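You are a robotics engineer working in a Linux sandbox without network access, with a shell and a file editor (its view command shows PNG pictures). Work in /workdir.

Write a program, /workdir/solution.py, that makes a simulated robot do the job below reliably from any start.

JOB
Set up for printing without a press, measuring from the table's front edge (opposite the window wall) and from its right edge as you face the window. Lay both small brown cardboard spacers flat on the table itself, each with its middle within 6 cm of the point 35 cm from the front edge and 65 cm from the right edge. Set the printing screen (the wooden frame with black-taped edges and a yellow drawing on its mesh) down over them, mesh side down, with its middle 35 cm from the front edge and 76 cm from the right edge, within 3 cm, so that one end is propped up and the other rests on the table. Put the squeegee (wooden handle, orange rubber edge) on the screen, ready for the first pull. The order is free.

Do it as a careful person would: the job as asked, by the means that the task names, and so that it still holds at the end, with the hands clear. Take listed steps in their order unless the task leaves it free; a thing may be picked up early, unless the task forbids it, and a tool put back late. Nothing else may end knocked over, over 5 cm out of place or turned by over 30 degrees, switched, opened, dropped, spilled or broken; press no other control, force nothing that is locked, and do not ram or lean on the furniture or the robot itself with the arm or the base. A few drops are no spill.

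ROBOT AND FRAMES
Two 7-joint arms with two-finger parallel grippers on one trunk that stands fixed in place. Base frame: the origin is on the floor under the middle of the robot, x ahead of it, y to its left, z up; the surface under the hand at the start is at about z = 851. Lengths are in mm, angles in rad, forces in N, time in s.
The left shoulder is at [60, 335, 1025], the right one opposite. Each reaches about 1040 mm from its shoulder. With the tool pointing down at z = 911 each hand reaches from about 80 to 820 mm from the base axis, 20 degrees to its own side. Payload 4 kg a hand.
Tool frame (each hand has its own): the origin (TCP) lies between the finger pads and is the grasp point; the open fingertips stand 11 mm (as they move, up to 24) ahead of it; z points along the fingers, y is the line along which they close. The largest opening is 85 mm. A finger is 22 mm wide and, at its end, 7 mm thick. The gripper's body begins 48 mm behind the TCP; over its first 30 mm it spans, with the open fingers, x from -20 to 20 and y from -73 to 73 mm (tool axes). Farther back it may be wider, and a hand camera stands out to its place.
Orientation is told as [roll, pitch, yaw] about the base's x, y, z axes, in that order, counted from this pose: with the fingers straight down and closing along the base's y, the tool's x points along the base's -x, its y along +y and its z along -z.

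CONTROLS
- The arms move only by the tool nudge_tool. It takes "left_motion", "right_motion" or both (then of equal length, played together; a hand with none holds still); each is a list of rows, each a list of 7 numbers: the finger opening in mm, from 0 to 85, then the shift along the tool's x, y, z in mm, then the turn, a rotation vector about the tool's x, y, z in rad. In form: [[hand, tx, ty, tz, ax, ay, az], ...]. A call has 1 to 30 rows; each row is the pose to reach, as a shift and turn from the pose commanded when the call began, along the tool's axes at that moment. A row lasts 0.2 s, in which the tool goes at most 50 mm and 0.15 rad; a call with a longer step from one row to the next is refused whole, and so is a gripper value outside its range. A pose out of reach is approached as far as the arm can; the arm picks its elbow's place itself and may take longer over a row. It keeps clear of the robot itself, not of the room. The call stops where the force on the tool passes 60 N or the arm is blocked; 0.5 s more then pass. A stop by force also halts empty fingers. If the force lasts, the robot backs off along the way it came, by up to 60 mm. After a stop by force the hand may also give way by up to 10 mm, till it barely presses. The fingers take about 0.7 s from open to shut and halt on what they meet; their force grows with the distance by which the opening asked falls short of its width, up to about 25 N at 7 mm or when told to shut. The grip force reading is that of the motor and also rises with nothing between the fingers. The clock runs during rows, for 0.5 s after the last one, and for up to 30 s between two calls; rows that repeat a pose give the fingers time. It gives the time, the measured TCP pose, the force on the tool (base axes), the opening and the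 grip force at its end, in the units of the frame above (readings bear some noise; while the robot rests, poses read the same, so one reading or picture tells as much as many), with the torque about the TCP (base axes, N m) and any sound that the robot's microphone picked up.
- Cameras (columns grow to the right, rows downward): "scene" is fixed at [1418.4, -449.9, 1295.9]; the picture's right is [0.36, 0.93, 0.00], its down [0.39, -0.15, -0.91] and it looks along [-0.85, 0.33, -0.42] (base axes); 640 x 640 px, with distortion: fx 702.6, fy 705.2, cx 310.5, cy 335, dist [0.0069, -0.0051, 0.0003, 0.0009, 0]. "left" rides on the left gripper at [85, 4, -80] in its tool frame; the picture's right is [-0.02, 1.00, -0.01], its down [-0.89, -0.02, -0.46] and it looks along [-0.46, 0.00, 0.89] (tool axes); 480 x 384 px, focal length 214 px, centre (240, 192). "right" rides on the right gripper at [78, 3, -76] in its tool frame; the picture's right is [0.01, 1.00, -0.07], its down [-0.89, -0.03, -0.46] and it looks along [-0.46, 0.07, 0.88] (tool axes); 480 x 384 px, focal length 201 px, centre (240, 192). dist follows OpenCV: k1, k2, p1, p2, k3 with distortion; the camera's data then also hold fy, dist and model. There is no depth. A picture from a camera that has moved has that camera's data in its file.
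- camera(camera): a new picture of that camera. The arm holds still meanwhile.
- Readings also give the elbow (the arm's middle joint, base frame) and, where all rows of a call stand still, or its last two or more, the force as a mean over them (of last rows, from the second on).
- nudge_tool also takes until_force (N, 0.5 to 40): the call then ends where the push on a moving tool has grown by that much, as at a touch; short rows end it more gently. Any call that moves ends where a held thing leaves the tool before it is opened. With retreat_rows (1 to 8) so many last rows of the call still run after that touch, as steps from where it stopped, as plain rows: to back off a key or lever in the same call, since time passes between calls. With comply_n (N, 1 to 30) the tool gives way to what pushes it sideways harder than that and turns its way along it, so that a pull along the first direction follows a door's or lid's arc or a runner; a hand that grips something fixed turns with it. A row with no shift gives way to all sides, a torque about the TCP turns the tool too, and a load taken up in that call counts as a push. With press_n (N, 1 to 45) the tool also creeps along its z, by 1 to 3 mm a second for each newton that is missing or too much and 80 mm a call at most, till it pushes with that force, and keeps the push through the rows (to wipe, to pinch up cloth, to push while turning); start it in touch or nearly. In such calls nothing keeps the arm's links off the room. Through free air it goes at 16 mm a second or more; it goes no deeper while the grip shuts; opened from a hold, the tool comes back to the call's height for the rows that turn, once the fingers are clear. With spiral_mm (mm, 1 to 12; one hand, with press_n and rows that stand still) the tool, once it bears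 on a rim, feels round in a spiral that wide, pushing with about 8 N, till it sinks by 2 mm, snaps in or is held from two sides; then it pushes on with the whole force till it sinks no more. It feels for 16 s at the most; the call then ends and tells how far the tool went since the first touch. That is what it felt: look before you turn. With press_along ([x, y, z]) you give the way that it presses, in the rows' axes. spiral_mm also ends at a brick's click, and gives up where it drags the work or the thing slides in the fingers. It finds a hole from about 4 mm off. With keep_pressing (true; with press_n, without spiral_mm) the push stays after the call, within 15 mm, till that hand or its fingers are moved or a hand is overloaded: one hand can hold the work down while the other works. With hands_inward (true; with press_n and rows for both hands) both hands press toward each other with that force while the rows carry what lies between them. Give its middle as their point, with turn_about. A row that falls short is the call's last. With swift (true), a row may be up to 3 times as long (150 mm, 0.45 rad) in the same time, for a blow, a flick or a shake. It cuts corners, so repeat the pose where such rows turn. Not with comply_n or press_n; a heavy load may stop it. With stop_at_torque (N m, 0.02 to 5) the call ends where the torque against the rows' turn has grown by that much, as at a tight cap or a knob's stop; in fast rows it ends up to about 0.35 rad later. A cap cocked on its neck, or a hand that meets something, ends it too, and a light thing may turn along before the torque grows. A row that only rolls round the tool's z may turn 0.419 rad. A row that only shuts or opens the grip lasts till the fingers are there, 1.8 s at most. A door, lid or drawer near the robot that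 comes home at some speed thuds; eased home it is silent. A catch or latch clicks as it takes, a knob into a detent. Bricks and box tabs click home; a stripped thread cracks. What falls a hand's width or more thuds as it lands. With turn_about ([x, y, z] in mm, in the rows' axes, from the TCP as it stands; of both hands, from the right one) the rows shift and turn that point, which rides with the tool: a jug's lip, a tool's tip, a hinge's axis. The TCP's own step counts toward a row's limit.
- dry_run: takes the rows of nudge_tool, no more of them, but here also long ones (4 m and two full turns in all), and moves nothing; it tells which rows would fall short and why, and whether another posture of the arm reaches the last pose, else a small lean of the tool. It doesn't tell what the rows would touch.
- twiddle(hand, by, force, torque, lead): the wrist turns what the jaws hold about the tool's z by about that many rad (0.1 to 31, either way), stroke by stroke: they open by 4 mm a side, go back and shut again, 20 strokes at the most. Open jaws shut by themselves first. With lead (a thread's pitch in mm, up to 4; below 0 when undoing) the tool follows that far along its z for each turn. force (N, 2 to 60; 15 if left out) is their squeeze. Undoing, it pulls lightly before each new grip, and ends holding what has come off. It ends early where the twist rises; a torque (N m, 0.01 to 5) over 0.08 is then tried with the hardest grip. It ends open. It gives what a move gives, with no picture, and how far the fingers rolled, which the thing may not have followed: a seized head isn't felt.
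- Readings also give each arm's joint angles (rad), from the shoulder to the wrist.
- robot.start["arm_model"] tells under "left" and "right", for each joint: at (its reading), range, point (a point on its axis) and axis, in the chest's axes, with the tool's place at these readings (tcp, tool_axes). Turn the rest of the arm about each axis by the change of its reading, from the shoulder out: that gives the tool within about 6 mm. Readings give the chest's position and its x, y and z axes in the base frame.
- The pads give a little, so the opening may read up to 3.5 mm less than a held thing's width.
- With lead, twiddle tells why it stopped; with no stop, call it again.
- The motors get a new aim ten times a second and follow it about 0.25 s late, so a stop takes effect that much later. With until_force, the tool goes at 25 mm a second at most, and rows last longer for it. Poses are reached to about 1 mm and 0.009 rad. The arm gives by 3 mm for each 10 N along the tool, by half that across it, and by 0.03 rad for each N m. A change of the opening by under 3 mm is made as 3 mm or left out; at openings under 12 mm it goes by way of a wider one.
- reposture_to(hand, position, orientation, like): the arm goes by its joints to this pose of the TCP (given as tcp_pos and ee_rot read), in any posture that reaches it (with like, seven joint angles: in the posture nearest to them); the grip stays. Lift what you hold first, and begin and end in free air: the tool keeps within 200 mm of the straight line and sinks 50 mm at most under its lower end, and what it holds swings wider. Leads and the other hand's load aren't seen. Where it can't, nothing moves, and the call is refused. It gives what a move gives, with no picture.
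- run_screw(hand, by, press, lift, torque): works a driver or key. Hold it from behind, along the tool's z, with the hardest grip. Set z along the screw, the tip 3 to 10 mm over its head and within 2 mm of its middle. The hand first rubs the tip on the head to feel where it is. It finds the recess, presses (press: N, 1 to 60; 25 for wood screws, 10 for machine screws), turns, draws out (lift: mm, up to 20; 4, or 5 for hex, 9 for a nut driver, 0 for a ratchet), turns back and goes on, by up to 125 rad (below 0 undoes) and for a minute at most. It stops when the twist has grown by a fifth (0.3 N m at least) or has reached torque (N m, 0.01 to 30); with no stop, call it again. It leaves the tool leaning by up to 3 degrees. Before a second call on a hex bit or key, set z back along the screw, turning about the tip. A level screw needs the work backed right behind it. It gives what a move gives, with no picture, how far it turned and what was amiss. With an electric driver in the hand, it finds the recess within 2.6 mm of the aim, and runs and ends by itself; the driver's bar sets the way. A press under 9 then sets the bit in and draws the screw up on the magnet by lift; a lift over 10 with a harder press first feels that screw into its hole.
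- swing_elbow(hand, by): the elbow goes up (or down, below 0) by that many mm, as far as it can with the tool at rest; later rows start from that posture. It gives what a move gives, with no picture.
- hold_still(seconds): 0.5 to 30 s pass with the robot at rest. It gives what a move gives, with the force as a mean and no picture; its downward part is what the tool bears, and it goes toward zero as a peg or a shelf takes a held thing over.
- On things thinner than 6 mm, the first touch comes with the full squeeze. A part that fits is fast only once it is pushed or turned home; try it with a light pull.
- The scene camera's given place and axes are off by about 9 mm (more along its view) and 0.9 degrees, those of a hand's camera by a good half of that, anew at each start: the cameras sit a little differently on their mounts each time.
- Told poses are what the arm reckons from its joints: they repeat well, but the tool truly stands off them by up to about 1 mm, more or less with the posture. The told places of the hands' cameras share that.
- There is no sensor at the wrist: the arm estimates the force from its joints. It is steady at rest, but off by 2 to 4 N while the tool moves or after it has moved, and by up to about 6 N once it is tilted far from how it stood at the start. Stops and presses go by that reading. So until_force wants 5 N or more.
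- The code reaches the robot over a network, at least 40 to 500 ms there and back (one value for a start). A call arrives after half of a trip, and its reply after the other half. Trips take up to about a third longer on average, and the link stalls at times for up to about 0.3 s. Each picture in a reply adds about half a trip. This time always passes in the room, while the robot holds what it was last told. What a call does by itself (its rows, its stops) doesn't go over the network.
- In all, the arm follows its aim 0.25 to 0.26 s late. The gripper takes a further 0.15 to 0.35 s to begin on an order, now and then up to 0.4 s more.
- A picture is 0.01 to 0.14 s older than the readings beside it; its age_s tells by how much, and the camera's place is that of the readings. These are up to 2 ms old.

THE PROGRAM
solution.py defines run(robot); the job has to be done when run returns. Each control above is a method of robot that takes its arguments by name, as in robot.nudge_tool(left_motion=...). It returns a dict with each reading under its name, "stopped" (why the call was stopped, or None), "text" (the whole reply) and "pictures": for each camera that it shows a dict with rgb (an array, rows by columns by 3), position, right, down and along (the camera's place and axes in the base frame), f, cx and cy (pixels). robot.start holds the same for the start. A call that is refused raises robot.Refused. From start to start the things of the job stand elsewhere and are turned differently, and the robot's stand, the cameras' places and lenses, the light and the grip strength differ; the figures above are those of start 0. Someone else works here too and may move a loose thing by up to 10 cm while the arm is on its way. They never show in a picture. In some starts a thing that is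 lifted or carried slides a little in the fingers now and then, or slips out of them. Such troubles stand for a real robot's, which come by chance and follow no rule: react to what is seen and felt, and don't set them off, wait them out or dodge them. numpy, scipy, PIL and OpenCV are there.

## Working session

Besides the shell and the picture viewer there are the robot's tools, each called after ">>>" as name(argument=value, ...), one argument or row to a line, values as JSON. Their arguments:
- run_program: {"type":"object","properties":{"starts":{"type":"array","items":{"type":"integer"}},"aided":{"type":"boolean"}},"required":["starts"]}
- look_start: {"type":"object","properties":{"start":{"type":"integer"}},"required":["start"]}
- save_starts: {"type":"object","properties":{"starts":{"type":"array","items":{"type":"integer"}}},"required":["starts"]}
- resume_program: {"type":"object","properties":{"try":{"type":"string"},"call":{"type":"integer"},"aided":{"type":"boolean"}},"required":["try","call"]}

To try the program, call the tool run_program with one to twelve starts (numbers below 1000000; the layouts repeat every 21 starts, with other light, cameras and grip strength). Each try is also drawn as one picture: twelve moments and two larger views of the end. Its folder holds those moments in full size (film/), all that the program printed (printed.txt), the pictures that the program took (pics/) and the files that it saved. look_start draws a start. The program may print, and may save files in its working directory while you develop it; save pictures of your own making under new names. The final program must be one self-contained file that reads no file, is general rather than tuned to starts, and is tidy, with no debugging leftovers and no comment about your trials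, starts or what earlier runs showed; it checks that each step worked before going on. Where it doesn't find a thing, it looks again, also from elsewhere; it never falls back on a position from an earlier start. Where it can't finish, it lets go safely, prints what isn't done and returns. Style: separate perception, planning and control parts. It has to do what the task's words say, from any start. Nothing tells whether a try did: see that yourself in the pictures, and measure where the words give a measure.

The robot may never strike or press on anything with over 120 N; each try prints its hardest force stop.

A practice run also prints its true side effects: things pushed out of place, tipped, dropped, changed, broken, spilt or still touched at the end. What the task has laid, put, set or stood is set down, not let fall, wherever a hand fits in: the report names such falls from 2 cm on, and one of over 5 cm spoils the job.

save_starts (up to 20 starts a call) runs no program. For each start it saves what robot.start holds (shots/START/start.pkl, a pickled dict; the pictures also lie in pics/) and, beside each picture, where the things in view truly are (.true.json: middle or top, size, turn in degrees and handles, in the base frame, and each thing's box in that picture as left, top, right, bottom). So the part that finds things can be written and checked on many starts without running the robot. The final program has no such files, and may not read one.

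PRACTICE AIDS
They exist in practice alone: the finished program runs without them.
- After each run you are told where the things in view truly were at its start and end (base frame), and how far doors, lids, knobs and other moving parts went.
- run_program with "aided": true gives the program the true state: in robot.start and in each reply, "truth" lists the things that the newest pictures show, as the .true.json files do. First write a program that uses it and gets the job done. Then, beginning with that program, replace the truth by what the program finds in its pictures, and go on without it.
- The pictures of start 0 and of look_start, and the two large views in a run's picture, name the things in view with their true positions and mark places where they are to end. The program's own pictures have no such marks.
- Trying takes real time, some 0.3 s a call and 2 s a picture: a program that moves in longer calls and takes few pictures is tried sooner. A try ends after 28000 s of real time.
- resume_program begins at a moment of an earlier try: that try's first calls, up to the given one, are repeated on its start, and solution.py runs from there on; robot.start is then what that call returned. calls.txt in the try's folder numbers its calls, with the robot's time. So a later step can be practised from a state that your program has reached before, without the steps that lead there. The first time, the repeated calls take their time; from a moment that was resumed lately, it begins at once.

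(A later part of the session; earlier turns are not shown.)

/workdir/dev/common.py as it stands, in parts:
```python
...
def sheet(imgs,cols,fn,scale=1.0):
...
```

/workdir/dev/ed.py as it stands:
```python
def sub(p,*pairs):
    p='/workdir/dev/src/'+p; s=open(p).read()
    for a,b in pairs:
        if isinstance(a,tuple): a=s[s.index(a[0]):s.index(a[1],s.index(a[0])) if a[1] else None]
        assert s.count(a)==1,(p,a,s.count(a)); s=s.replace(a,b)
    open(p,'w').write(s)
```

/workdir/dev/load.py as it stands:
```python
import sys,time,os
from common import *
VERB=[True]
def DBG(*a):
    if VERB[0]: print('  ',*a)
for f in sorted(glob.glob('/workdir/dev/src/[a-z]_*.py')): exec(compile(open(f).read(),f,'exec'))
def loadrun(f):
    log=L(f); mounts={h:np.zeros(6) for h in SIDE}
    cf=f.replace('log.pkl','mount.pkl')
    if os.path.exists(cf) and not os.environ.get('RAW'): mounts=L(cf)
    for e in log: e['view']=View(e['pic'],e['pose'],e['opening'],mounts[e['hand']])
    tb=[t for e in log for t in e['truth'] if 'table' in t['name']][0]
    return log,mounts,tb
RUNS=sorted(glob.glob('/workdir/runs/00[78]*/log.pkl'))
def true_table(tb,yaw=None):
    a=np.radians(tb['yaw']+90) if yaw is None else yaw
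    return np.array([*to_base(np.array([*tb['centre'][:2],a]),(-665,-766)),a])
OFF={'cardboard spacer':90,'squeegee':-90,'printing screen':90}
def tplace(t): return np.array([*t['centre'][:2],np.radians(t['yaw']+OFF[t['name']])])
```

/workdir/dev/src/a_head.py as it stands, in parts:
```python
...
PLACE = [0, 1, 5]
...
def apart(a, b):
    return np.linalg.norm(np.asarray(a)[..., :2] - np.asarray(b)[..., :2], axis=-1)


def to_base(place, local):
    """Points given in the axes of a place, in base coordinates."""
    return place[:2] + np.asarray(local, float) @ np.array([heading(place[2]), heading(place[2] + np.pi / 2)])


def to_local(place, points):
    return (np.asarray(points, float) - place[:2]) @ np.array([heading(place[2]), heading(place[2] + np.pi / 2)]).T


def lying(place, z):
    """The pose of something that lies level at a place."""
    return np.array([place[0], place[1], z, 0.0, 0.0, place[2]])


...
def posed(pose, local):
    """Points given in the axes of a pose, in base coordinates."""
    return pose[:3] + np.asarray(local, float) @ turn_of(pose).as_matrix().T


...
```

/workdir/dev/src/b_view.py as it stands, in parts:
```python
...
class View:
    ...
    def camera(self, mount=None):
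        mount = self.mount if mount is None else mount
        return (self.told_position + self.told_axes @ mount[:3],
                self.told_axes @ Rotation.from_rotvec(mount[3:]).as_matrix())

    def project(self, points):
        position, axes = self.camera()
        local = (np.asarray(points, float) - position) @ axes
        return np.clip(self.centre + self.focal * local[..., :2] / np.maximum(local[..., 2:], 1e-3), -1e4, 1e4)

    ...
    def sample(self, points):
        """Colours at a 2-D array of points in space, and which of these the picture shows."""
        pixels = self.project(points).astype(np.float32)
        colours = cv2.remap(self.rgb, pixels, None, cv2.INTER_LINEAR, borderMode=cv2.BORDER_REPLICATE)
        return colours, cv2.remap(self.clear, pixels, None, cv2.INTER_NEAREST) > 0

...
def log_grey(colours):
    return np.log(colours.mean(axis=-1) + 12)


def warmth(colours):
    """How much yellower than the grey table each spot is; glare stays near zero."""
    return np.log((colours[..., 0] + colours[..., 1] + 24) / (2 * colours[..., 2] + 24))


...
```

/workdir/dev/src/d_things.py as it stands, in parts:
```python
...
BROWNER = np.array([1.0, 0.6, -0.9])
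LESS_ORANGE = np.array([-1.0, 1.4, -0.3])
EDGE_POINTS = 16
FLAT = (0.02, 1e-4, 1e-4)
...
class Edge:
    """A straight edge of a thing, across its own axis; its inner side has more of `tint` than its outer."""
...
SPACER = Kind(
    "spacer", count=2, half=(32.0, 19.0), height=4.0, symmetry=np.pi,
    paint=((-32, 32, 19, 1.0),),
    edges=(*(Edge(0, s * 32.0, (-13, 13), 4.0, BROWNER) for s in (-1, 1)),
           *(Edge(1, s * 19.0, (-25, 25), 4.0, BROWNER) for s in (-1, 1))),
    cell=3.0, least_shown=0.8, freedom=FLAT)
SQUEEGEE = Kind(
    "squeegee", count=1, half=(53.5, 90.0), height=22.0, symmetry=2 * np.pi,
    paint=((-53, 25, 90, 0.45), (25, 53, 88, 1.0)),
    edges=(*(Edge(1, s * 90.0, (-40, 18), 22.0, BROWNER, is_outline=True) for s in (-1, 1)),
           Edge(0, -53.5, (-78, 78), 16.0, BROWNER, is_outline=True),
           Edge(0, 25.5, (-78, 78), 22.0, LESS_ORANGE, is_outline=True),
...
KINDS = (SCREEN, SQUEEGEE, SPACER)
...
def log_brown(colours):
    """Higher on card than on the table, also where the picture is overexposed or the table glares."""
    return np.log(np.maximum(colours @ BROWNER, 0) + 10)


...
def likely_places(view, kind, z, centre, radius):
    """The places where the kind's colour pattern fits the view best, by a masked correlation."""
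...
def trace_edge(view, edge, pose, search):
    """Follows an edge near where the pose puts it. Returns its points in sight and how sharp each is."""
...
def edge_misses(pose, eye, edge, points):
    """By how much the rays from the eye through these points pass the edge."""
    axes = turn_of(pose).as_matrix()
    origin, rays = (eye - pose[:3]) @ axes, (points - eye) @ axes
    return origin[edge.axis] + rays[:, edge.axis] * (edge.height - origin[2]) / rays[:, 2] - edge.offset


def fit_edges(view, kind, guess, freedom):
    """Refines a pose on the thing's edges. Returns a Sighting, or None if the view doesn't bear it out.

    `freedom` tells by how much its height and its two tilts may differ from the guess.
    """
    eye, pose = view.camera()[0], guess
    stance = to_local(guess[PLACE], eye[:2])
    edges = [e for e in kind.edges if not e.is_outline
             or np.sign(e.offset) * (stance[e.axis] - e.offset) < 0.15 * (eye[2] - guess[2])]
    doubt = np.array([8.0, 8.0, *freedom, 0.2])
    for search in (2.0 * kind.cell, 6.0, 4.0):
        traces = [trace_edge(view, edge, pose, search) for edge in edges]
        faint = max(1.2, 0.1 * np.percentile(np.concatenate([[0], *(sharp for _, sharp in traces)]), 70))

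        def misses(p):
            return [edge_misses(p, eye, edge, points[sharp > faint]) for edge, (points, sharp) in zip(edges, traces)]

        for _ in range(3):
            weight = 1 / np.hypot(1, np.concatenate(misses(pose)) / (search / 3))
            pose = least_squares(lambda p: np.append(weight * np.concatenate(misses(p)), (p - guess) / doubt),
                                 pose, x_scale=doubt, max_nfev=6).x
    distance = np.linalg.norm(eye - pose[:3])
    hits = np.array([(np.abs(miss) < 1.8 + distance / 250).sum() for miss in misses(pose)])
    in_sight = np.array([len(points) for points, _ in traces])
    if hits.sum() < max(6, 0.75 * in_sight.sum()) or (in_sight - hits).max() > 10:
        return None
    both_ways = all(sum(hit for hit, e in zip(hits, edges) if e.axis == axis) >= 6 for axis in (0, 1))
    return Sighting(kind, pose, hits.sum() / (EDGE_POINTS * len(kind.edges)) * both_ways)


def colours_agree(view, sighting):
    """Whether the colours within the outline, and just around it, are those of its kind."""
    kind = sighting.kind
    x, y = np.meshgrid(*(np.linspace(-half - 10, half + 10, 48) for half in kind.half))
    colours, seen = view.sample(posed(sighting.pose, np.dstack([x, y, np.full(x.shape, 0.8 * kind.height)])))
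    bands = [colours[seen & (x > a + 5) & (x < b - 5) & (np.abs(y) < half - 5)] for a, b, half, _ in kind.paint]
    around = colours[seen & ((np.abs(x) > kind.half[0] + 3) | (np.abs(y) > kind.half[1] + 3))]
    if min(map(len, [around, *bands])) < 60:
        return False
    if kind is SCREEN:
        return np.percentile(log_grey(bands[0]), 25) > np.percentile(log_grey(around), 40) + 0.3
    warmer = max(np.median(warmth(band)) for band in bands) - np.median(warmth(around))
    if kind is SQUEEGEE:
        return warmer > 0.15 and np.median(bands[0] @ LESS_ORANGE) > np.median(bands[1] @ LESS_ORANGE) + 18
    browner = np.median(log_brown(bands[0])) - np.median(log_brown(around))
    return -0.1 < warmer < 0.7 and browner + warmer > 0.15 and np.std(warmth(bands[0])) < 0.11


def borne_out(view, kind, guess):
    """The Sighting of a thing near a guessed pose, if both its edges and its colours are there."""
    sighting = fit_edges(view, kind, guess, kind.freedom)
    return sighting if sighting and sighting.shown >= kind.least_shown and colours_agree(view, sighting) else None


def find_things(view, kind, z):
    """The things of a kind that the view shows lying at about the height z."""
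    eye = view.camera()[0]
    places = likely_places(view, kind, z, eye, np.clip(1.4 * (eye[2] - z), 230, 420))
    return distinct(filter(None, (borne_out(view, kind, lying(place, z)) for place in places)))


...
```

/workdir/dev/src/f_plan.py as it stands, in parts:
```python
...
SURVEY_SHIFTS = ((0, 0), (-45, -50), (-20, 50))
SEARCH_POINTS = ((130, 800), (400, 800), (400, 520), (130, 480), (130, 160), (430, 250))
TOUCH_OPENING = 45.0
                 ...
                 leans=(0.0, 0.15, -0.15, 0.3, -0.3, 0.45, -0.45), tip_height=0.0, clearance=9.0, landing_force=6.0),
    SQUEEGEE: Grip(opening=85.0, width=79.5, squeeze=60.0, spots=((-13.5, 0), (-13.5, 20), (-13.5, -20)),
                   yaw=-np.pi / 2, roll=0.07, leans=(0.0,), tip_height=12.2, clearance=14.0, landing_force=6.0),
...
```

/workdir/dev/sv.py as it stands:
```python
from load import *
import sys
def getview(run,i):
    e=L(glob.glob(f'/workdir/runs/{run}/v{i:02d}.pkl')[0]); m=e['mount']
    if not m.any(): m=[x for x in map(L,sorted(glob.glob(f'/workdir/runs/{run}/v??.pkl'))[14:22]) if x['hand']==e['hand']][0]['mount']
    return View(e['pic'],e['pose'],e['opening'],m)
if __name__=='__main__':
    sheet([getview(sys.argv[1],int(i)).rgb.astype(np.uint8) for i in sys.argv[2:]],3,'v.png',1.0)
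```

```bash
cd /workdir/runs; grep -h "NOTE early" -A1 014_*/log.txt | sed 's/stopped in row \([0-9]*\).*as the tool got/row \1/' ; grep -n "take depth \[-0.03  0.03 -4.55" -B6 -A4 014_start15/log.txt | cut -c1-200; grep -n "stock" -B7 014_start7/log.txt | cut -c1-400; cd ../dev; python sv.py 014_start8 25 26 37 40; cp v.png z1.png;  python sv.py 014_start5 24; cp v.png z2.png
```

```text
   NOTE early touch [1.03 0.43 7.78 0.01 0.   0.01] row 11 [-0.8, -0.2, 0.3]
   set down [0.45 0.49 0.87 0.   0.   0.  ]
--
   NOTE early touch [ 0.05  0.56  3.23 -0.01  0.    0.  ] row 8 [2.5, -0.5, -1.7]
   set down [ 0.85  1.12  4.24 -0.01  0.    0.  ]
--
   NOTE early touch [ 0.52 -0.06  8.58 -0.02 -0.01  0.01] row 12 [-0.7, -2.1, 0.9]
   miss right [477.72 296.26 875.02   0.    -0.35  -4.65] [ 1.38  2.24 10.28 -0.02 -0.01  0.01]  [0.8, -3.7, 8.2] [] [0.997, 1.038, 0.333, 0.759, -0.578, 1.143, -2.18]
--
   NOTE early touch [ 0.   -0.18  8.53  0.01  0.    0.  ] row 11 [-0.4, 0.0, -2.2]
   set down [0.24 0.24 0.95 0.   0.   0.  ]
--
   NOTE early touch [ 1.45  0.81 11.45 -0.01  0.   -0.  ] row 10 [0.6, 0.7, 1.7]
   set down [-0.11  0.21 10.31 -0.    0.01  0.  ]
--
   NOTE early touch [ 0.57 -0.29  7.93 -0.01  0.    0.  ] row 14 [0.4, 1.3, -2.1]
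   set down [ 0.68 -0.12  8.93  0.    0.    0.  ]
--
   NOTE early touch [ 0.16 -0.19  5.33 -0.01  0.    0.  ] row 15 [-0.2, -0.4, -2.2]
   set down [ 1.13 -0.26  5.98 -0.    0.    0.  ]
44-   miss left [697.09 144.8  877.75   0.     0.     3.09] [ 0.11  0.1  -0.95  0.   -0.    0.01] stopped in row 7 (left hand): the held thing left the tool; the comman [-2.1, 0.4, -0.6] [] 
45-   view 19 left [623.7  148.4  947.    -0.     0.3    3.09] t 193.6
46-   update spacer uv [342.32 669.81] by [-45.65  22.23   0.     0.     0.     0.07] z 0.0 [0.  0.  1.1] shown 1.0
47-   PLAN spacer left grasp [651.55 167.13 868.75  -0.    -0.     3.16] release [697.09 144.8  868.75   0.     0.     3.09] lift 9.0 to [389. 650.]
48-   view 20 left [651.6  167.5  908.1    0.    -0.     3.16] t 197.2
49-   update spacer uv [342.25 669.44] by [-0.08 -0.37  0.   -0.    0.    0.  ] z 0.0 [0.   0.   1.18] shown 1.0
50:   take depth [-0.03  0.03 -4.55  0.    0.   -0.  ]
51-   width 38.1 17.7 [-1.2, 1.4, 8.8]
52-   set down [ 0.31  0.31  0.68 -0.   -0.    0.  ]
53-   view 21 left [623.5  148.2  947.1    0.     0.3    3.09] t 218.6
54-   update spacer uv [388.86 650.37] by [-0.12  0.38  0.    0.   -0.    0.01] z 0.0 [ 0.   -0.   -2.66] shown 1.0
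26-   view 15 left [ 535.4   400.9  1148.3     0.      0.29    3.25] t 138.0
27-   view 16 left [ 566.1   122.5  1149.1     0.      0.3     3.26] t 143.3
28-   view 17 left [ 302.     52.6  1148.9     0.      0.3     3.26] t 148.8
29-   reposture left [1.778, -0.606, 1.646, 1.319, 0.613, 1.735, 1.339]
30-      -> [-0.527, 0.284, 0.017, 1.286, -0.005, 1.578, 1.883] [ 430.1   550.3  1119.5     0.01    0.      1.8 ]
31-   view 18 right [ 338.1  -265.9  1149.      0.      0.3    -3.03] t 167.1
32-   view 19 right [ 626.8  -143.7  1148.9    -0.      0.3    -3.03] t 172.5
33:   stock [('screen', array([781.58, -84.75, 856.8 ,   0.  ,   0.  ,   0.33]), np.float64(0.77)), ('squeegee', array([ 486.94, -191.61,  856.8 ,    0.  ,    0.  ,   -2.11]), np.float64(0.8)), ('spacer', array([420.18,  63.95, 856.8 ,   0.  ,   0.  ,   0.53]), np.float64(1.0)), ('spacer', array([399.57, 299.69, 856.8 ,   0.  ,   0.  ,   0.82]), np.float64(1.0))]
```

View /workdir/dev/z1.png

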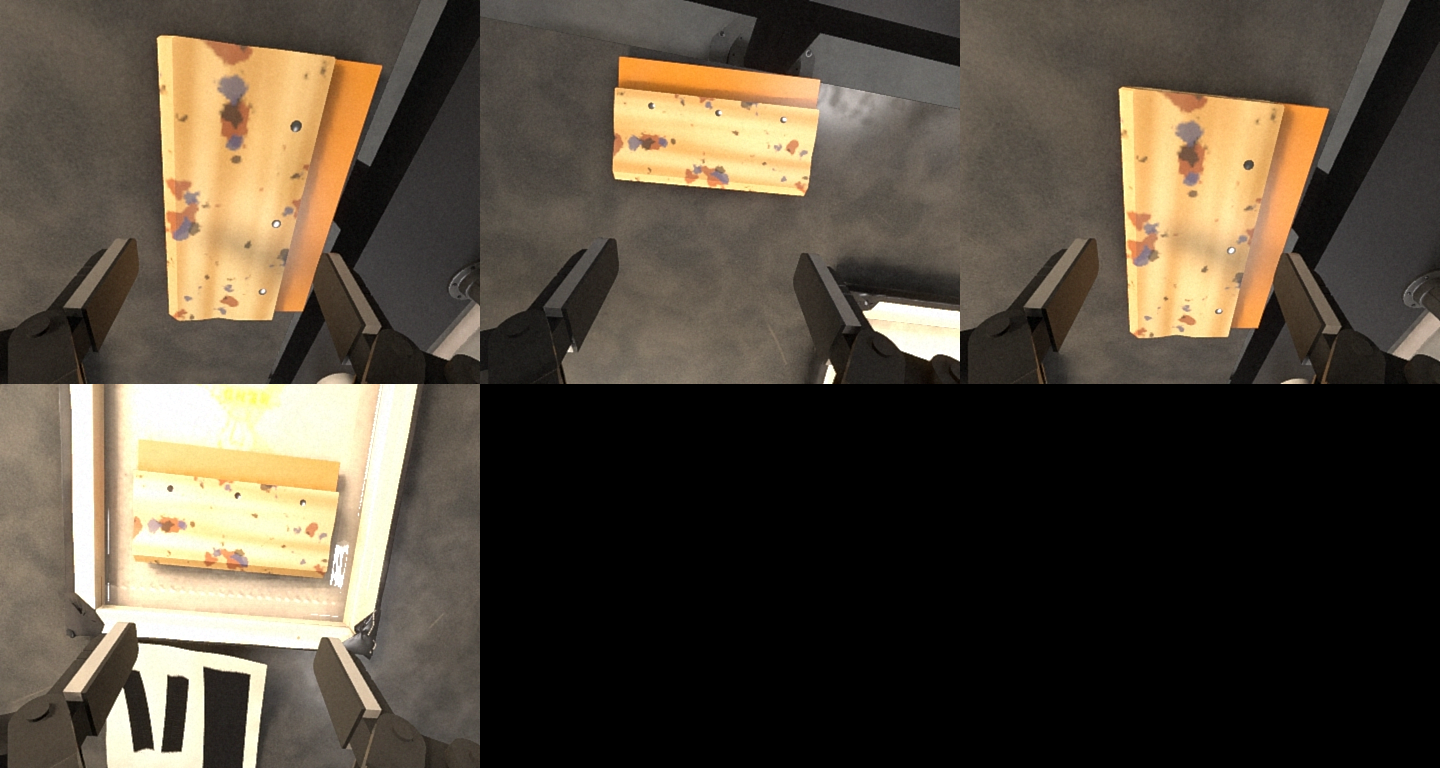

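```bash
cd /workdir/dev; cat load.py; cat > t_why.py <<'E'
from sv import *
def why(run,i,kind):
    v=getview(run,i)
    z=float([l for l in open(f'/workdir/runs/{run}/log.txt') if l.startswith('   table')][-1].split()[-1])
    eye=v.camera()[0]
    places=likely_places(v,kind,z,eye,np.clip(1.4*(eye[2]-z),230,420))
    print('==',run,i,len(places))
    for p in places[:3]:
        s=fit_edges(v,kind,lying(p,z),kind.freedom)
        print('  ',p,s and (s.pose,round(s.shown,2),colours_agree(v,s)))
        if s and kind is SQUEEGEE:
            x, y = np.meshgrid(*(np.linspace(-half - 10, half + 10, 48) for half in kind.half))
            colours, seen = v.sample(posed(s.pose, np.dstack([x, y, np.full(x.shape, 0.8 * kind.height)])))
            bands = [colours[seen & (x > a + 5) & (x < b - 5) & (np.abs(y) < half - 5)] for a, b, half, _ in kind.paint]
            around = colours[seen & ((np.abs(x) > kind.half[0] + 3) | (np.abs(y) > kind.half[1] + 3))]
            print('     ',[np.median(b,axis=0) for b in bands+[around]],[round(float(np.median(warmth(b))),2) for b in bands+[around]],[round(float(np.median(b@LESS_ORANGE))) for b in bands])
if __name__=='__main__':
    for a in sys.argv[2:]:
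        run,i=a.split(':'); why(run,int(i),eval(sys.argv[1]))
E
python t_why.py SQUEEGEE 014_start8:25 014_start8:27 014_start8:40 014_start13:33 014_start5:24 014_start13:23 014_start15:25
```

```text
import sys,time,os
from common import *
VERB=[True]
def DBG(*a):
    if VERB[0]: print('  ',*a)
for f in sorted(glob.glob('/workdir/dev/src/[a-z]_*.py')): exec(compile(open(f).read(),f,'exec'))
def loadrun(f):
    log=L(f); mounts={h:np.zeros(6) for h in SIDE}
    cf=f.replace('log.pkl','mount.pkl')
    if os.path.exists(cf) and not os.environ.get('RAW'): mounts=L(cf)
    for e in log: e['view']=View(e['pic'],e['pose'],e['opening'],mounts[e['hand']])
    tb=[t for e in log for t in e['truth'] if 'table' in t['name']][0]
    return log,mounts,tb
RUNS=sorted(glob.glob('/workdir/runs/00[78]*/log.pkl'))
def true_table(tb,yaw=None):
    a=np.radians(tb['yaw']+90) if yaw is None else yaw
    return np.array([*to_base(np.array([*tb['centre'][:2],a]),(-665,-766)),a])
OFF={'cardboard spacer':90,'squeegee':-90,'printing screen':90}
def tplace(t): return np.array([*t['centre'][:2],np.radians(t['yaw']+OFF[t['name']])])
== 014_start8 25 3
   [ 368.33360837 -139.95041221   -2.98451302] None
   [ 383.33360837 -219.95041221   -2.98451302] None
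   [ 378.33360837 -179.95041221   -2.98451302] None
== 014_start8 27 3
   [ 372.43998096 -140.0520593    -2.98451302] None
   [ 382.43998096 -215.0520593    -2.98451302] None
   [ 377.43998096 -180.0520593    -2.98451302] None
== 014_start8 40 2
   [641.18792707 295.7621591   -1.57079633] None
   [641.18792707 220.7621591    1.57079633] None
== 014_start13 33 1
   [365.83472742  27.36782934   0.        ] None
== 014_start5 24 2
   [346.75497652 -66.28373209  -3.14159265] (array([ 3.47516980e+02, -6.32493535e+01,  8.53584720e+02, -1.23923962e-03,
       -2.00488547e-02, -3.14706789e+00]), np.float64(0.96), np.False_)
      [array([205.97217, 204.81152, 172.17188], dtype=float32), array([205.47852, 179.60547, 101.9541 ], dtype=float32), array([84.28174 , 85.02734 , 72.396484], dtype=float32)] [0.16, 0.59, 0.14] [28, 16]
   [271.75497652 -66.28373209   0.        ] None
== 014_start13 23 2
   [ 442.25806637 -321.30031178   -1.72787596] (array([ 4.39118230e+02, -3.23228064e+02,  8.46143831e+02,  3.82350415e-04,
       -3.48897373e-04, -1.76810648e+00]), np.float64(0.61), np.True_)
      [array([144.01562, 111.41406,  77.19531], dtype=float32), array([148.9375  ,  84.      ,  27.578125], dtype=float32), array([42.875   , 41.914062, 42.73242 ], dtype=float32)] [0.43, 1.15, -0.0] [-8, -40]
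   [ 427.25806637 -396.30031178    1.41371669] None
== 014_start15 25 2
   [ 395.72497126 -197.39265704    0.62831853] (array([ 3.95936966e+02, -1.92533108e+02,  8.46452459e+02,  3.93745567e-03,
       -1.57402967e-03,  7.04905037e-01]), np.float64(0.65), np.True_)
      [array([128.3711 , 101.65625,  69.74219], dtype=float32), array([154.8789  ,  88.82959 ,  22.867188], dtype=float32), array([48.76172, 46.19922, 49.40625], dtype=float32)] [0.44, 1.3, -0.02] [-7, -37]
   [ 455.72497126 -147.39265704   -2.51327412] None
```

View /workdir/dev/z2.png

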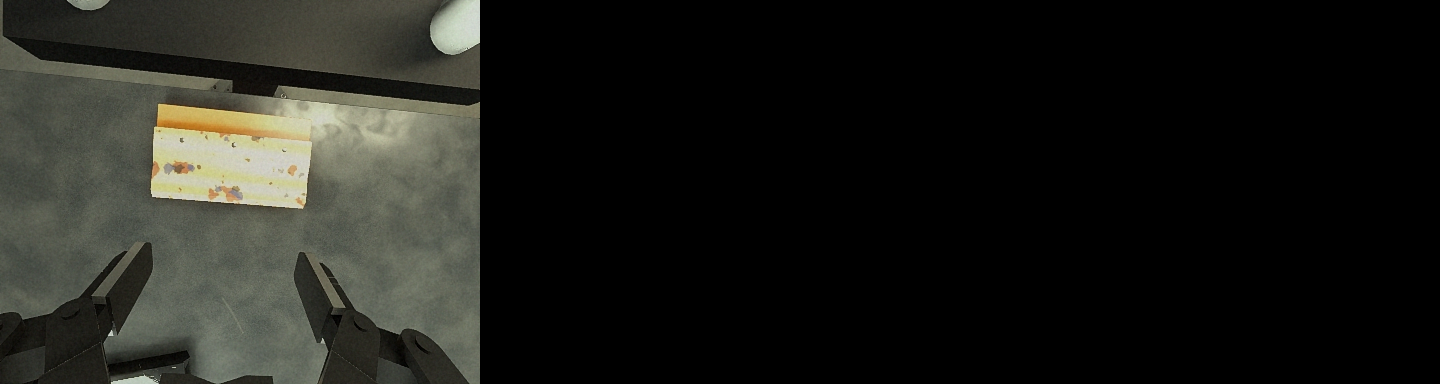

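```bash
cd /workdir/dev; cat > ds.py <<'E'
"""labelled views from run logs: (run, index, kind, pose, z, first_try)"""
from sv import *
import re
np.set_printoptions(suppress=True,precision=2,linewidth=200)
nums=lambda s:[float(x) for x in re.findall(r'-?\d+\.?\d*(?:e-?\d+)?',s)]
def dataset(pattern='01[3-9]'):
    out=[]
    for d in sorted(glob.glob(f'/workdir/runs/{pattern}_start*')):
        if not os.path.exists(d+'/log.txt'): continue
        pend=[]; table=None; stocked=False
        for l in open(d+'/log.txt'):
            if l.startswith('   table') and 'None' not in l: n=nums(l); table=np.array(n[:3]); z=n[3]
            if l.startswith('   stock'): stocked=True
            if l.startswith('   view') and stocked: pend.append(int(l.split()[1]))
            if l.startswith(('   confirm','   bare until','   PLAN')): pend=[]
            if l.startswith('   update'):
                kind={k.name:k for k in KINDS}[l.split()[1]]; n=nums(l)
                out+= [(d.split('/')[-1],i,kind,table,np.array(n[:2]),z+n[8],np.radians(n[9:12]),z,i==pend[-1],pend[-1]) for i in pend]; pend=[]
    return out
def labelled(kind,pattern='01[3-9]'):
    cache=f'/tmp/lab_{kind.name}_{pattern}.pkl'
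    res=[]
    for run,i,k,table,uv,pz,ang,z,ok,last in dataset(pattern):
        if k is not kind: continue
        g=np.array([*to_base(table,uv),pz,*ang])
        s=fit_edges(getview(run,last),kind,g,FLAT)   # the logged table yaw is rounded
        res.append((run,i,getview(run,i),s.pose if s else g,z,ok))
    return res
E
cat > t_sq.py <<'E'
from ds import *
D=labelled(SQUEEGEE); print(len(D))
kind=SQUEEGEE
rows=[]
for run,i,v,pose,z,ok in D:
    eye=v.camera()[0]; stance=to_local(pose[PLACE],eye[:2]); r=[]
    for e in kind.edges:
        used=not e.is_outline or np.sign(e.offset)*(stance[e.axis]-e.offset)<0.15*(eye[2]-pose[2])
        pts,sh=trace_edge(v,e,pose,4.0); m=edge_misses(pose,eye,e,pts)
        r.append(f"{len(pts):2d}/{(np.abs(m)<1.8+np.linalg.norm(eye-pose[:3])/250).sum():2d} s{np.median(sh) if len(sh) else 0:4.1f} m{np.median(m) if len(m) else 0:4.1f}" if used else '       -        ')
    s=borne_out(v,kind,pose)
    if not ok or not s or s.shown<0.8: print(run[4:],i,ok,s and round(s.shown,2),' | '.join(r))
E
python t_sq.py
```

```text
105
start18 24 False None  0/ 0 s 0.0 m 0.0 |  1/ 1 s29.4 m 0.4 |  4/ 4 s18.8 m-0.9 |        -         | 16/16 s31.0 m 0.6
start18 25 True None  7/ 7 s25.1 m-0.1 | 15/15 s23.4 m 0.2 | 14/14 s14.3 m-0.7 |        -         | 16/16 s29.4 m 0.6
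start4 21 False None 12/12 s18.2 m 0.4 |  0/ 0 s 0.0 m 0.0 | 14/14 s22.1 m-0.3 | 13/12 s 5.4 m 0.7 | 13/13 s27.5 m 0.7
start13 23 False None  0/ 0 s 0.0 m 0.0 |        -         |        -         | 10/ 6 s 0.2 m 0.7 | 12/ 8 s 0.4 m 0.7
start13 24 True 0.78 16/16 s21.4 m-0.1 | 16/16 s20.6 m 0.1 |        -         | 16/16 s 4.0 m 0.0 | 16/16 s23.9 m-0.0
start13 33 False None 16/15 s18.3 m-0.4 | 16/16 s21.8 m-0.2 | 16/16 s26.1 m-0.7 | 16/12 s 1.5 m 0.2 | 10/10 s20.2 m 0.2
start13 35 False None 16/15 s19.0 m 0.1 | 16/16 s23.3 m-0.3 | 16/16 s27.3 m-0.6 | 16/12 s 2.0 m 0.2 | 10/10 s21.3 m-0.0
start13 37 True 0.76 16/16 s17.1 m-0.5 | 16/16 s15.6 m 0.2 | 16/16 s24.9 m-0.4 | 16/12 s 1.7 m 0.8 |  8/ 8 s19.2 m 0.3
start15 25 False None  0/ 0 s 0.0 m 0.0 | 16/15 s 7.9 m-0.4 | 14/14 s13.5 m-0.6 | 13/13 s 3.2 m 0.3 | 12/12 s26.1 m 0.4
start5 24 False None 16/16 s14.9 m-0.0 | 16/16 s21.4 m-0.4 | 16/16 s18.9 m-0.3 | 16/15 s 6.0 m-0.0 | 16/16 s23.8 m 0.0
start8 25 False None 16/15 s25.9 m-0.0 | 16/16 s37.1 m 0.2 | 16/16 s33.9 m-0.8 | 16/11 s 2.6 m 0.4 | 10/10 s40.4 m 0.3
start8 27 False None 16/16 s24.4 m-0.4 | 16/16 s37.1 m 0.1 | 16/16 s34.3 m-0.4 | 16/13 s 2.7 m 0.9 | 10/10 s40.7 m 0.9
start8 29 False None 16/15 s23.9 m-0.5 | 16/16 s33.5 m 0.5 | 16/16 s33.5 m-0.9 | 16/12 s 2.2 m 0.5 | 10/10 s38.7 m 0.4
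start8 31 False None 16/16 s26.4 m-0.2 |  0/ 0 s 0.0 m 0.0 | 16/16 s34.6 m-0.4 | 16/13 s 3.0 m 0.7 | 12/12 s42.1 m 0.8
start8 33 False None 16/15 s25.0 m-0.2 | 16/16 s38.3 m 0.3 | 16/16 s33.9 m-0.6 | 16/12 s 2.6 m 0.6 | 11/11 s40.1 m 0.6
start8 35 False None 16/15 s26.0 m 0.0 |  0/ 0 s 0.0 m 0.0 | 16/16 s34.5 m-0.7 | 16/13 s 2.8 m 0.5 | 12/12 s42.0 m 0.3
start8 37 True 0.79 16/16 s24.5 m-0.8 | 16/16 s34.6 m 0.2 | 16/16 s33.2 m-0.6 | 16/14 s 3.1 m 0.7 | 10/10 s39.3 m 0.6
start8 40 False None 16/16 s19.8 m 0.0 | 16/ 9 s 0.4 m 0.3 | 16/16 s18.4 m-0.1 | 16/14 s 8.9 m 0.2 | 16/16 s 7.1 m 0.4
```

```bash
cd /workdir/dev; cat > t_sq2.py <<'E'
from ds import *
D=labelled(SQUEEGEE); kind=SQUEEGEE
T=[(-1,1.4,-.3),(-1,1.6,0),(-1,2,0),(-1,2,.3),(-.5,1.5,0),(0,1,0),(-1,1.5,.3)]
R=[];C=[]
for run,i,v,pose,z,ok in D:
    if (run,i)==('014_start13',23): continue
    eye=v.camera()[0]; stance=to_local(pose[PLACE],eye[:2]); e=kind.edges[3]
    x, y = np.meshgrid(*(np.linspace(-half - 10, half + 10, 48) for half in kind.half))
    colours, seen = v.sample(posed(pose, np.dstack([x, y, np.full(x.shape, 0.8 * kind.height)])))
    row=[]
    for xx in (x,-x):
        b = [np.median(colours[seen & (xx > a + 5) & (xx < b - 5) & (np.abs(y) < half - 5)],axis=0) for a, b, half, _ in kind.paint]
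        row.append([(b[0]-b[1])@np.array(t) for t in T])
    C.append(row)
    if not stance[0]-e.offset<0.15*(eye[2]-pose[2]): continue
    faint=max(1.2,0.1*np.percentile(np.concatenate([trace_edge(v,k,pose,4.)[1] for k in kind.edges]),70))
    r=[]
    for t in T:
        ee=Edge(0,25.5,(-78,78),22.,np.array(t,float))
        pts,sh=trace_edge(v,ee,pose,10.0); m=edge_misses(pose,eye,ee,pts)
        r.append((np.mean((np.abs(m)<2.5)&(sh>faint)),np.median(m)))
    R.append(r)
R=np.array(R);C=np.array(C)
for k,t in enumerate(T): print(t,'hit pct',np.nanpercentile(R[:,k,0],[0,5,25,50]),'miss',np.nanpercentile(R[:,k,1],[0,5,50,95,100]),'colour',np.percentile(C[:,0,k],[0,5,50]),'flipped',np.percentile(C[:,1,k],[50,95,100]))
E
python t_sq2.py 2>&1 | grep -v Warn
```

```text
(-1, 1.4, -0.3) hit pct [0.06 0.25 0.75 0.88] miss [-0.06  0.05  0.28  0.64  1.  ] colour [13.66 23.19 39.25] flipped [-12.47   0.06   3.92]
(-1, 1.6, 0) hit pct [0.31 0.56 0.81 0.87] miss [-0.95  0.02  0.26  0.53  0.67] colour [ 7.64 34.75 70.16] flipped [-14.93   2.04  11.5 ]
(-1, 2, 0) hit pct [0.38 0.53 0.81 0.81] miss [-1.73 -0.    0.24  0.49  0.67] colour [-2.06 36.19 87.  ] flipped [-18.72  11.89  28.57]
(-1, 2, 0.3) hit pct [0.31 0.5  0.81 0.81] miss [-1.72 -0.    0.24  0.51  0.66] colour [-12.35  37.1  105.78] flipped [-21.56  16.24  38.29]
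(-0.5, 1.5, 0) hit pct [0.31 0.5  0.81 0.81] miss [-1.79 -0.09  0.21  0.48  0.67] colour [-13.16  17.07  65.1 ] flipped [-13.97  16.75  35.62]
(0, 1, 0) hit pct [0.25 0.5  0.81 0.81] miss [-6.45 -1.13  0.19  0.45  0.65] colour [-24.26  -2.83  45.54] flipped [-9.09 21.56 43.04]
(-1, 1.5, 0.3) hit pct [0.25 0.56 0.81 0.88] miss [-0.96  0.03  0.27  0.54  0.7 ] colour [-0.22 35.3  85.43] flipped [-16.92   4.18  16.95]
```

```bash
cd /workdir/dev; cat > t_sq3.py <<'E'
from ds import *
D=labelled(SQUEEGEE); kind=SQUEEGEE
C=[]
for run,i,v,pose,z,ok in D:
    if (run,i)==('014_start13',23): continue
    x, y = np.meshgrid(*(np.linspace(-half - 10, half + 10, 48) for half in kind.half))
    colours, seen = v.sample(posed(pose, np.dstack([x, y, np.full(x.shape, 0.8 * kind.height)])))
    row=[]
    around = colours[seen & ((np.abs(x) > kind.half[0] + 3) | (np.abs(y) > kind.half[1] + 3))]
    for xx in (x,-x):
        b = [colours[seen & (xx > a + 5) & (xx < b - 5) & (np.abs(y) < half - 5)] for a, b, half, _ in kind.paint]
        red=lambda c:np.median(np.log((c[:,0]+12)/(c[:,1]+12))); w=lambda c:np.median(warmth(c))
        row.append([red(b[1])-red(b[0]),w(b[1])-w(b[0]),max(w(b[0]),w(b[1]))-w(around),red(b[1])-red(around)])
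    C.append(row)
C=np.array(C)
for k in range(4): print(np.percentile(C[:,0,k],[0,5,50]).round(3),'flipped',np.percentile(C[:,1,k],[50,95,100]))
E
python t_sq3.py 2>&1 | grep -v Warn; nproc; cat t_det.py
```

```text
[0.08 0.12 0.26] flipped [-0.02 -0.    0.01]
[-0.07  0.09  0.53] flipped [-0.04  0.01  0.03]
[0.35 0.4  0.8 ] flipped [0.35 0.49 0.51]
[0.07 0.15 0.35] flipped [0.12 0.2  0.22]
2
from load import *
import collections
VERB[0]=False
K={'cardboard spacer':SPACER,'squeegee':SQUEEGEE,'printing screen':SCREEN}
E=collections.defaultdict(list);TM=collections.defaultdict(list)
for f in RUNS:
    log,m,tb=loadrun(f); z=tb['foot_top_z'][1]; tab=true_table(tb)
    allT=[t for e in log for t in e['truth']]
    for i,e in enumerate(log):
        v=e['view']
        for n,k in K.items():
            t0=time.time(); S=find_things(v,k,z); TM[n].append(time.time()-t0)
            T=[t for t in e['truth'] if t['name']==n]
            for s in S:
                t=min([t for t in allT if t['name']==n],key=lambda t:np.linalg.norm(s.place[:2]-t['centre'][:2])); tp=tplace(t)
                d=to_local(tp,s.place[:2]); da=np.degrees(wrap(s.place[2]-tp[2],k.symmetry))
                if np.abs(d).max()>6 or abs(da)>5: print('FALSE',f[14:26],i,n,to_local(tab,s.place[:2]).round(),d.round(),round(da),round(s.shown,2))
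                else: E[n,e['tag']].append([*d,da,s.pose[2]-z,*np.degrees(s.pose[3:5])])
            for t in T:
                tp=tplace(t); P=to_base(tp,np.dstack(np.meshgrid(np.linspace(-1,1,9)*k.half[0]*1.1,np.linspace(-1,1,9)*k.half[1]*1.1)))
                vis=v.sample(np.dstack([P,P[...,0]*0+z+k.height]))[1].mean(); pos=v.camera()[0]
                if vis>(0.99 if k is SPACER else 0.7) and np.linalg.norm(tp[:2]-pos[:2])<1.1*(pos[2]-z) and not any(np.linalg.norm(s.place[:2]-tp[:2])<10 for s in S): print('MISS',f[14:26],i,n,round(vis,2))
np.set_printoptions(suppress=True,precision=1)
for k,v in sorted(E.items()): v=np.array(v); print(k,len(v),'mean',v.mean(0),'sd',v.std(0),'max',np.abs(v).max(0))
print({k:np.mean(v).round(2) for k,v in TM.items()})
```

```bash
cd /workdir/dev; python - <<'E'
from ed import sub
sub('d_things.py',
('LESS_ORANGE = np.array([-1.0, 1.4, -0.3])','LESS_ORANGE = np.array([-1.0, 1.6, 0.0])'),
('faint = max(1.2, 0.1 * np','faint = max(1.2, 0.08 * np'),
('''    if hits.sum() < max(6, 0.75 * in_sight.sum()) or (in_sight - hits).max() > 10:
''','''    absent = in_sight - hits > 10
    if hits.sum() < max(6, 0.75 * in_sight.sum()) or len(kind.edges) - absent.sum() < 4:
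'''),
('''        return warmer > 0.15 and np.median(bands[0] @ LESS_ORANGE) > np.median(bands[1] @ LESS_ORANGE) + 18
''','''        handle_redness, rubber_redness = (np.median(np.log((band[:, 0] + 12) / (band[:, 1] + 12))) for band in bands)
        return warmer > 0.15 and rubber_redness > handle_redness + 0.045
'''))
sub('f_plan.py',
('SEARCH_POINTS = ((130, 800), (400, 800), (400, 520), (130, 480), (130, 160), (430, 250))','SEARCH_POINTS = ((450, 280), (130, 160), (130, 480), (400, 520), (400, 800), (130, 800))'),
('spots=((-13.5, 0), (-13.5, 20), (-13.5, -20)),','spots=tuple((-13.5, y) for y in (0, 20, -20, 40, -40)),'))
E
cat > t_all.py <<'E'
"""find_things on every saved view; lists sightings that match no known pose of that run"""
from ds import *
VERB[0]=False
pat=sys.argv[1]; kinds=[eval(k) for k in sys.argv[2].split(',')]; part=int(sys.argv[3])
DS=dataset(pat)
for run in sorted({d[0] for d in DS})[part::2]:
    rows=[d for d in DS if d[0]==run]; table,z=rows[0][3],rows[0][7]
    known={k:[to_base(table,d[4]) for d in rows if d[2] is k] for k in KINDS}
    st=[l for l in open(f'/workdir/runs/{run}/log.txt') if l.startswith('   stock')][0]
    for name,arr in re.findall(r"\('(\w+)', array\(\[([^\]]*)",st): known[{k.name:k for k in KINDS}[name]].append(np.array(nums(arr)[:2]))
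    n=len(glob.glob(f'/workdir/runs/{run}/v??.pkl')); cnt={k.name:0 for k in kinds}
    for i in range(n):
        v=getview(run,i)
        for k in kinds:
            S=find_things(v,k,z)
            for s in S:
                if min(apart(s.pose,p) for p in known[k])>12: print('  FALSE',run,i,k.name,to_local(table,s.pose[:2]).round(),round(np.degrees(s.pose[5])),round(s.shown,2),flush=True)
                elif i<14: cnt[k.name]+=1
            for d in rows:
                if d[1]==i and d[2] is k and not any(apart(s.pose,to_base(table,d[4]))<12 for s in S): print('  miss',run,i,k.name,d[8],flush=True)
    print(run,cnt,flush=True)
E
python t_sq.py | cut -c1-130; (OMP_NUM_THREADS=1 timeout 560 python t_all.py '01[34]' SQUEEGEE,SPACER 0 > o_a.txt 2>&1 &  OMP_NUM_THREADS=1 timeout 560 python t_all.py '01[34]' SQUEEGEE,SPACER 1 > o_b.txt 2>&1; wait); cat o_a.txt o_b.txt
```

```text
105
start18 24 False None  0/ 0 s 0.0 m 0.0 |  1/ 1 s29.4 m 0.4 |  4/ 4 s18.8 m-0.9 |        -         | 16/16 s31.0 m 0.6
start18 25 True None  7/ 7 s25.1 m-0.1 | 15/15 s23.4 m 0.2 | 14/14 s14.3 m-0.7 |        -         | 16/16 s29.4 m 0.6
start4 21 False None 12/12 s18.2 m 0.4 |  0/ 0 s 0.0 m 0.0 | 14/14 s22.1 m-0.3 | 13/12 s10.3 m 0.7 | 13/13 s27.4 m 0.7
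start13 23 False None  0/ 0 s 0.0 m 0.0 |        -         |        -         | 10/ 7 s 0.3 m 0.4 | 12/ 8 s 0.4 m 0.8
start13 24 True 0.78 16/16 s21.4 m-0.1 | 16/16 s20.5 m 0.1 |        -         | 16/16 s 8.2 m 0.1 | 16/16 s24.0 m 0.1
start13 33 False 0.8 16/15 s18.3 m-0.4 | 16/16 s21.8 m-0.2 | 16/16 s26.2 m-0.7 | 16/ 9 s 2.0 m 0.4 | 10/10 s20.0 m 0.3
start13 35 False 0.81 16/15 s18.9 m 0.0 | 16/16 s23.2 m-0.3 | 16/16 s27.3 m-0.6 | 16/ 7 s 2.3 m 0.3 | 10/10 s21.3 m 0.0
start13 37 True 0.78 16/16 s17.2 m-0.5 | 16/16 s15.6 m 0.2 | 16/16 s25.0 m-0.4 | 16/10 s 1.7 m 0.6 |  8/ 8 s19.3 m 0.3
start15 25 False None  0/ 0 s 0.0 m 0.0 | 16/15 s 7.8 m-0.4 | 14/14 s13.5 m-0.6 | 13/12 s 5.2 m 0.3 | 12/12 s26.1 m 0.4
start5 24 False 0.99 16/16 s14.9 m-0.0 | 16/16 s21.5 m-0.4 | 16/16 s19.0 m-0.3 | 16/16 s11.3 m 0.0 | 16/16 s23.9 m-0.0
start8 25 False 0.88 16/15 s25.9 m-0.0 | 16/16 s37.1 m 0.2 | 16/16 s34.2 m-0.8 | 16/14 s 5.9 m 0.3 | 10/10 s40.6 m 0.4
start8 27 False 0.86 16/16 s24.4 m-0.5 | 16/16 s37.1 m 0.1 | 16/16 s34.2 m-0.4 | 16/14 s 5.8 m 0.7 | 11/11 s40.3 m 0.9
start8 29 False 0.85 16/15 s23.9 m-0.5 | 16/16 s33.6 m 0.5 | 16/16 s33.5 m-0.9 | 16/14 s 5.7 m 0.3 | 10/10 s38.5 m 0.3
start8 31 False 0.71 16/16 s26.5 m-0.2 |  0/ 0 s 0.0 m 0.0 | 16/16 s34.3 m-0.4 | 16/14 s 5.8 m 0.6 | 12/12 s42.2 m 0.7
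start8 33 False 0.88 16/15 s25.0 m-0.1 | 16/16 s38.4 m 0.3 | 16/16 s33.9 m-0.6 | 16/14 s 6.5 m 0.6 | 11/11 s40.3 m 0.6
start8 35 False None 16/15 s26.0 m 0.0 |  0/ 0 s 0.0 m 0.0 | 16/16 s34.5 m-0.7 | 16/14 s 5.2 m 0.3 | 12/12 s41.9 m 0.3
start8 40 False 0.85 16/16 s19.8 m 0.1 | 16/ 9 s 0.4 m 0.0 | 16/16 s18.5 m-0.1 | 16/14 s15.1 m 0.2 | 16/16 s 7.1 m 0.5
  FALSE 013_start11 5 spacer [133. 836.] -76 0.81
  FALSE 013_start11 10 spacer [746. 127.] 57 0.98
  FALSE 013_start11 10 spacer [147.  71.] -74 0.86
  FALSE 013_start11 13 spacer [162.  60.] -80 0.84
013_start11 {'squeegee': 5, 'spacer': 16}
013_start17 {'squeegee': 5, 'spacer': 15}
  FALSE 013_start3 14 spacer [193. 273.] -78 0.86
013_start3 {'squeegee': 3, 'spacer': 15}
014_start0 {'squeegee': 4, 'spacer': 15}
  FALSE 014_start13 1 spacer [247. 186.] -6 0.86
  miss 014_start13 23 squeegee False
  FALSE 014_start13 32 spacer [114. 408.] -76 0.86
  miss 014_start13 33 squeegee False
  miss 014_start13 35 squeegee False
  miss 014_start13 37 squeegee True
  miss 014_start13 40 squeegee True
014_start13 {'squeegee': 3, 'spacer': 15}
  miss 014_start15 25 squeegee False
014_start15 {'squeegee': 4, 'spacer': 12}
  FALSE 014_start20 10 spacer [166. 228.] -51 0.81
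  FALSE 014_start20 14 spacer [161. 230.] -56 0.88
  FALSE 014_start20 26 spacer [113. 404.] 89 0.88
  miss 014_start20 27 squeegee True
014_start20 {'squeegee': 4, 'spacer': 15}
  FALSE 014_start6 14 spacer [ 81. 223.] 58 0.89
014_start6 {'squeegee': 4, 'spacer': 13}
  FALSE 014_start8 27 spacer [ 42. 472.] -85 0.83
  miss 014_start8 35 squeegee False
014_start8 {'squeegee': 3, 'spacer': 12}
013_start12 {'squeegee': 4, 'spacer': 14}
  FALSE 013_start18 19 spacer [137. 687.] -91 0.86
  miss 013_start18 24 squeegee False
013_start18 {'squeegee': 4, 'spacer': 13}
  miss 013_start4 21 squeegee False
013_start4 {'squeegee': 5, 'spacer': 14}
014_start10 {'squeegee': 4, 'spacer': 14}
014_start14 {'squeegee': 4, 'spacer': 14}
014_start19 {'squeegee': 3, 'spacer': 12}
  FALSE 014_start5 15 spacer [156. 986.] -69 0.83
014_start5 {'squeegee': 2, 'spacer': 17}
  FALSE 014_start7 4 spacer [257. 198.] -30 0.89
  FALSE 014_start7 4 spacer [666. 645.] -95 0.86
  FALSE 014_start7 16 spacer [260. 197.] -27 0.88
  FALSE 014_start7 17 spacer [272. 200.] -25 0.83
  FALSE 014_start7 30 spacer [112. 405.] -83 0.83
014_start7 {'squeegee': 5, 'spacer': 15}
  FALSE 014_start9 1 spacer [217.  99.] -18 0.83
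  FALSE 014_start9 26 spacer [113. 408.] -83 0.81
014_start9 {'squeegee': 4, 'spacer': 14}
```

```bash
cd /workdir/dev; cat > t_fp.py <<'E'
from ds import *
VERB[0]=False
ims=[]
def stats(v,s):
    kind=s.kind
    x, y = np.meshgrid(*(np.linspace(-half - 10, half + 10, 48) for half in kind.half))
    colours, seen = v.sample(posed(s.pose, np.dstack([x, y, np.full(x.shape, 0.8 * kind.height)])))
    b = [colours[seen & (x > a + 5) & (x < b - 5) & (np.abs(y) < half - 5)] for a, b, half, _ in kind.paint][0]
    around = colours[seen & ((np.abs(x) > kind.half[0] + 3) | (np.abs(y) > kind.half[1] + 3))]
    sh=[np.median(trace_edge(v,e,s.pose,4.)[1]) for e in kind.edges]
    return np.array([np.median(warmth(b))-np.median(warmth(around)),np.median(log_brown(b))-np.median(log_brown(around)),np.std(warmth(b)),np.std(log_grey(b)),*sh])
if __name__=='__main__':
  for a in sys.argv[1:]:
    run,i=a.split(':'); v=getview(run,int(i))
    z=float([l for l in open(f'/workdir/runs/{run}/log.txt') if l.startswith('   table')][-1].split()[-1])
    im=v.rgb.astype(np.uint8).copy()
    for s in find_things(v,SPACER,z):
        p=v.project(np.c_[s.outline,np.full(4,z+4)]); cv2.polylines(im,[p.astype(np.int32)],True,(0,255,0),1); print(a,p.mean(0),round(s.shown,2),stats(v,s))
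    ims.append(im)
  sheet(ims,3,'z1.png',1.0)
E
python t_fp.py 013_start11:5 013_start18:19 014_start5:15 014_start7:4 013_start11:10 014_start13:33; python t_why.py SQUEEGEE 014_start13:33 014_start13:40 014_start20:27; grep -A2 "view 40" ../runs/014_start13/log.txt;  grep -A2 "view 27" ../runs/014_start20/log.txt
```

```text
013_start11:5 [357.17 146.79] 1.0 [ 0.4   1.32  0.01  0.02 19.19 19.76 22.95 22.67]
013_start11:5 [244.86 129.45] 1.0 [ 0.34  1.03  0.01  0.01 16.55 23.48 20.79 19.02]
013_start11:5 [167.92 165.73] 0.81 [0.02 0.15 0.01 0.02 2.36 2.1  1.81 1.44]
013_start18:19 [243.74 221.08] 1.0 [ 0.46  1.17  0.01  0.19 21.   18.03 24.98 19.33]
013_start18:19 [134.11 206.82] 0.86 [-0.01  0.28  0.02  0.07  1.83  2.46  1.9   2.68]
014_start5:15 [451.99 276.45] 1.0 [ 0.32  1.11  0.01  0.01 20.41 15.61 20.38 22.02]
014_start5:15 [227.62 244.92] 0.83 [-0.    0.18  0.01  0.05  2.68  2.83  1.7   2.54]
014_start7:4 [268.08 305.86] 1.0 [ 0.25  0.54  0.02  0.01 13.88  8.9   9.36 10.77]
014_start7:4 [355.58 218.2 ] 0.95 [ 0.4   1.16  0.01  0.02 15.92 14.84 17.84 17.2 ]
014_start7:4 [442.37  35.95] 0.89 [ 0.1   0.63  0.05  0.06  1.75 21.08  7.77 12.06]
014_start7:4 [ 49.1  107.59] 0.86 [0.03 0.5  0.02 0.17 5.3  4.34 6.11 1.75]
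013_start11:10 [405.14  34.65] 0.98 [ 0.1   0.68  0.01  0.1  13.14  3.32 13.69  2.07]
013_start11:10 [216.8  289.23] 0.86 [ 0.1   0.61  0.04  0.07  0.52 12.99  6.52  6.28]
== 014_start13 33 1
   [365.83472742  27.36782934   0.        ] (array([ 3.67228871e+02,  2.87645275e+01,  8.44502976e+02, -4.10937414e-03,
        3.26622831e-02,  6.58688391e-02]), np.float64(0.68), np.False_)
      [array([185.62012, 152.02734, 117.53906], dtype=float32), array([173.9375  , 140.34033 , 103.640625], dtype=float32), array([62.554688, 63.46875 , 61.317383], dtype=float32)] [0.35, 0.39, 0.01] [56, 51]
== 014_start13 40 3
   [544.43666499 274.47770091  -1.88495559] None
   [509.43666499 284.47770091  -1.88495559] (array([ 5.33896046e+02,  2.82705768e+02,  8.58557560e+02, -2.79330979e-02,
       -8.36463879e-02, -1.88748070e+00]), np.float64(0.64), np.True_)
      [array([253.72217, 223.42969, 168.34863], dtype=float32), array([245.63574 , 152.85791 ,  72.683105], dtype=float32), array([212.9961 , 194.15625, 160.79688], dtype=float32)] [0.31, 0.92, 0.14] [104, -2]
   [524.43666499 199.47770091   1.25663706] None
== 014_start20 27 1
   [356.05567401 -98.46089675   0.        ] (array([ 3.59693456e+02, -9.36034292e+01,  8.44154087e+02, -1.99763606e-02,
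       -1.59915630e-01, -7.00331653e-02]), np.float64(0.66), np.False_)
      [array([192.4331 , 155.44531, 110.1792 ], dtype=float32), array([168.17139, 141.49414,  98.71094], dtype=float32), array([53.6875  , 54.367188, 53.0791  ], dtype=float32)] [0.39, 0.41, 0.02] [63, 59]
   view 40 left [558.   298.5  923.4    0.13  -0.1    2.79] t 381.0
   free fit 16.0 [-5.04 -3.67]
   update squeegee uv [276.65 720.46] by [-0.03  0.5   0.47  0.01 -0.    0.  ] z 16.0 [  -5.04   -3.67 -109.8 ] shown 0.89
   view 27 left [376.5  -94.9  905.9    0.07  -0.01   1.5 ] t 273.5
   free fit 0.5 [ 0.49 -0.21]
   update squeegee uv [ 80.09 479.4 ] by [ 0.15  0.18 -0.    0.    0.   -0.  ] z -0.0 [   0.     -0.   -184.21] shown 0.81
```

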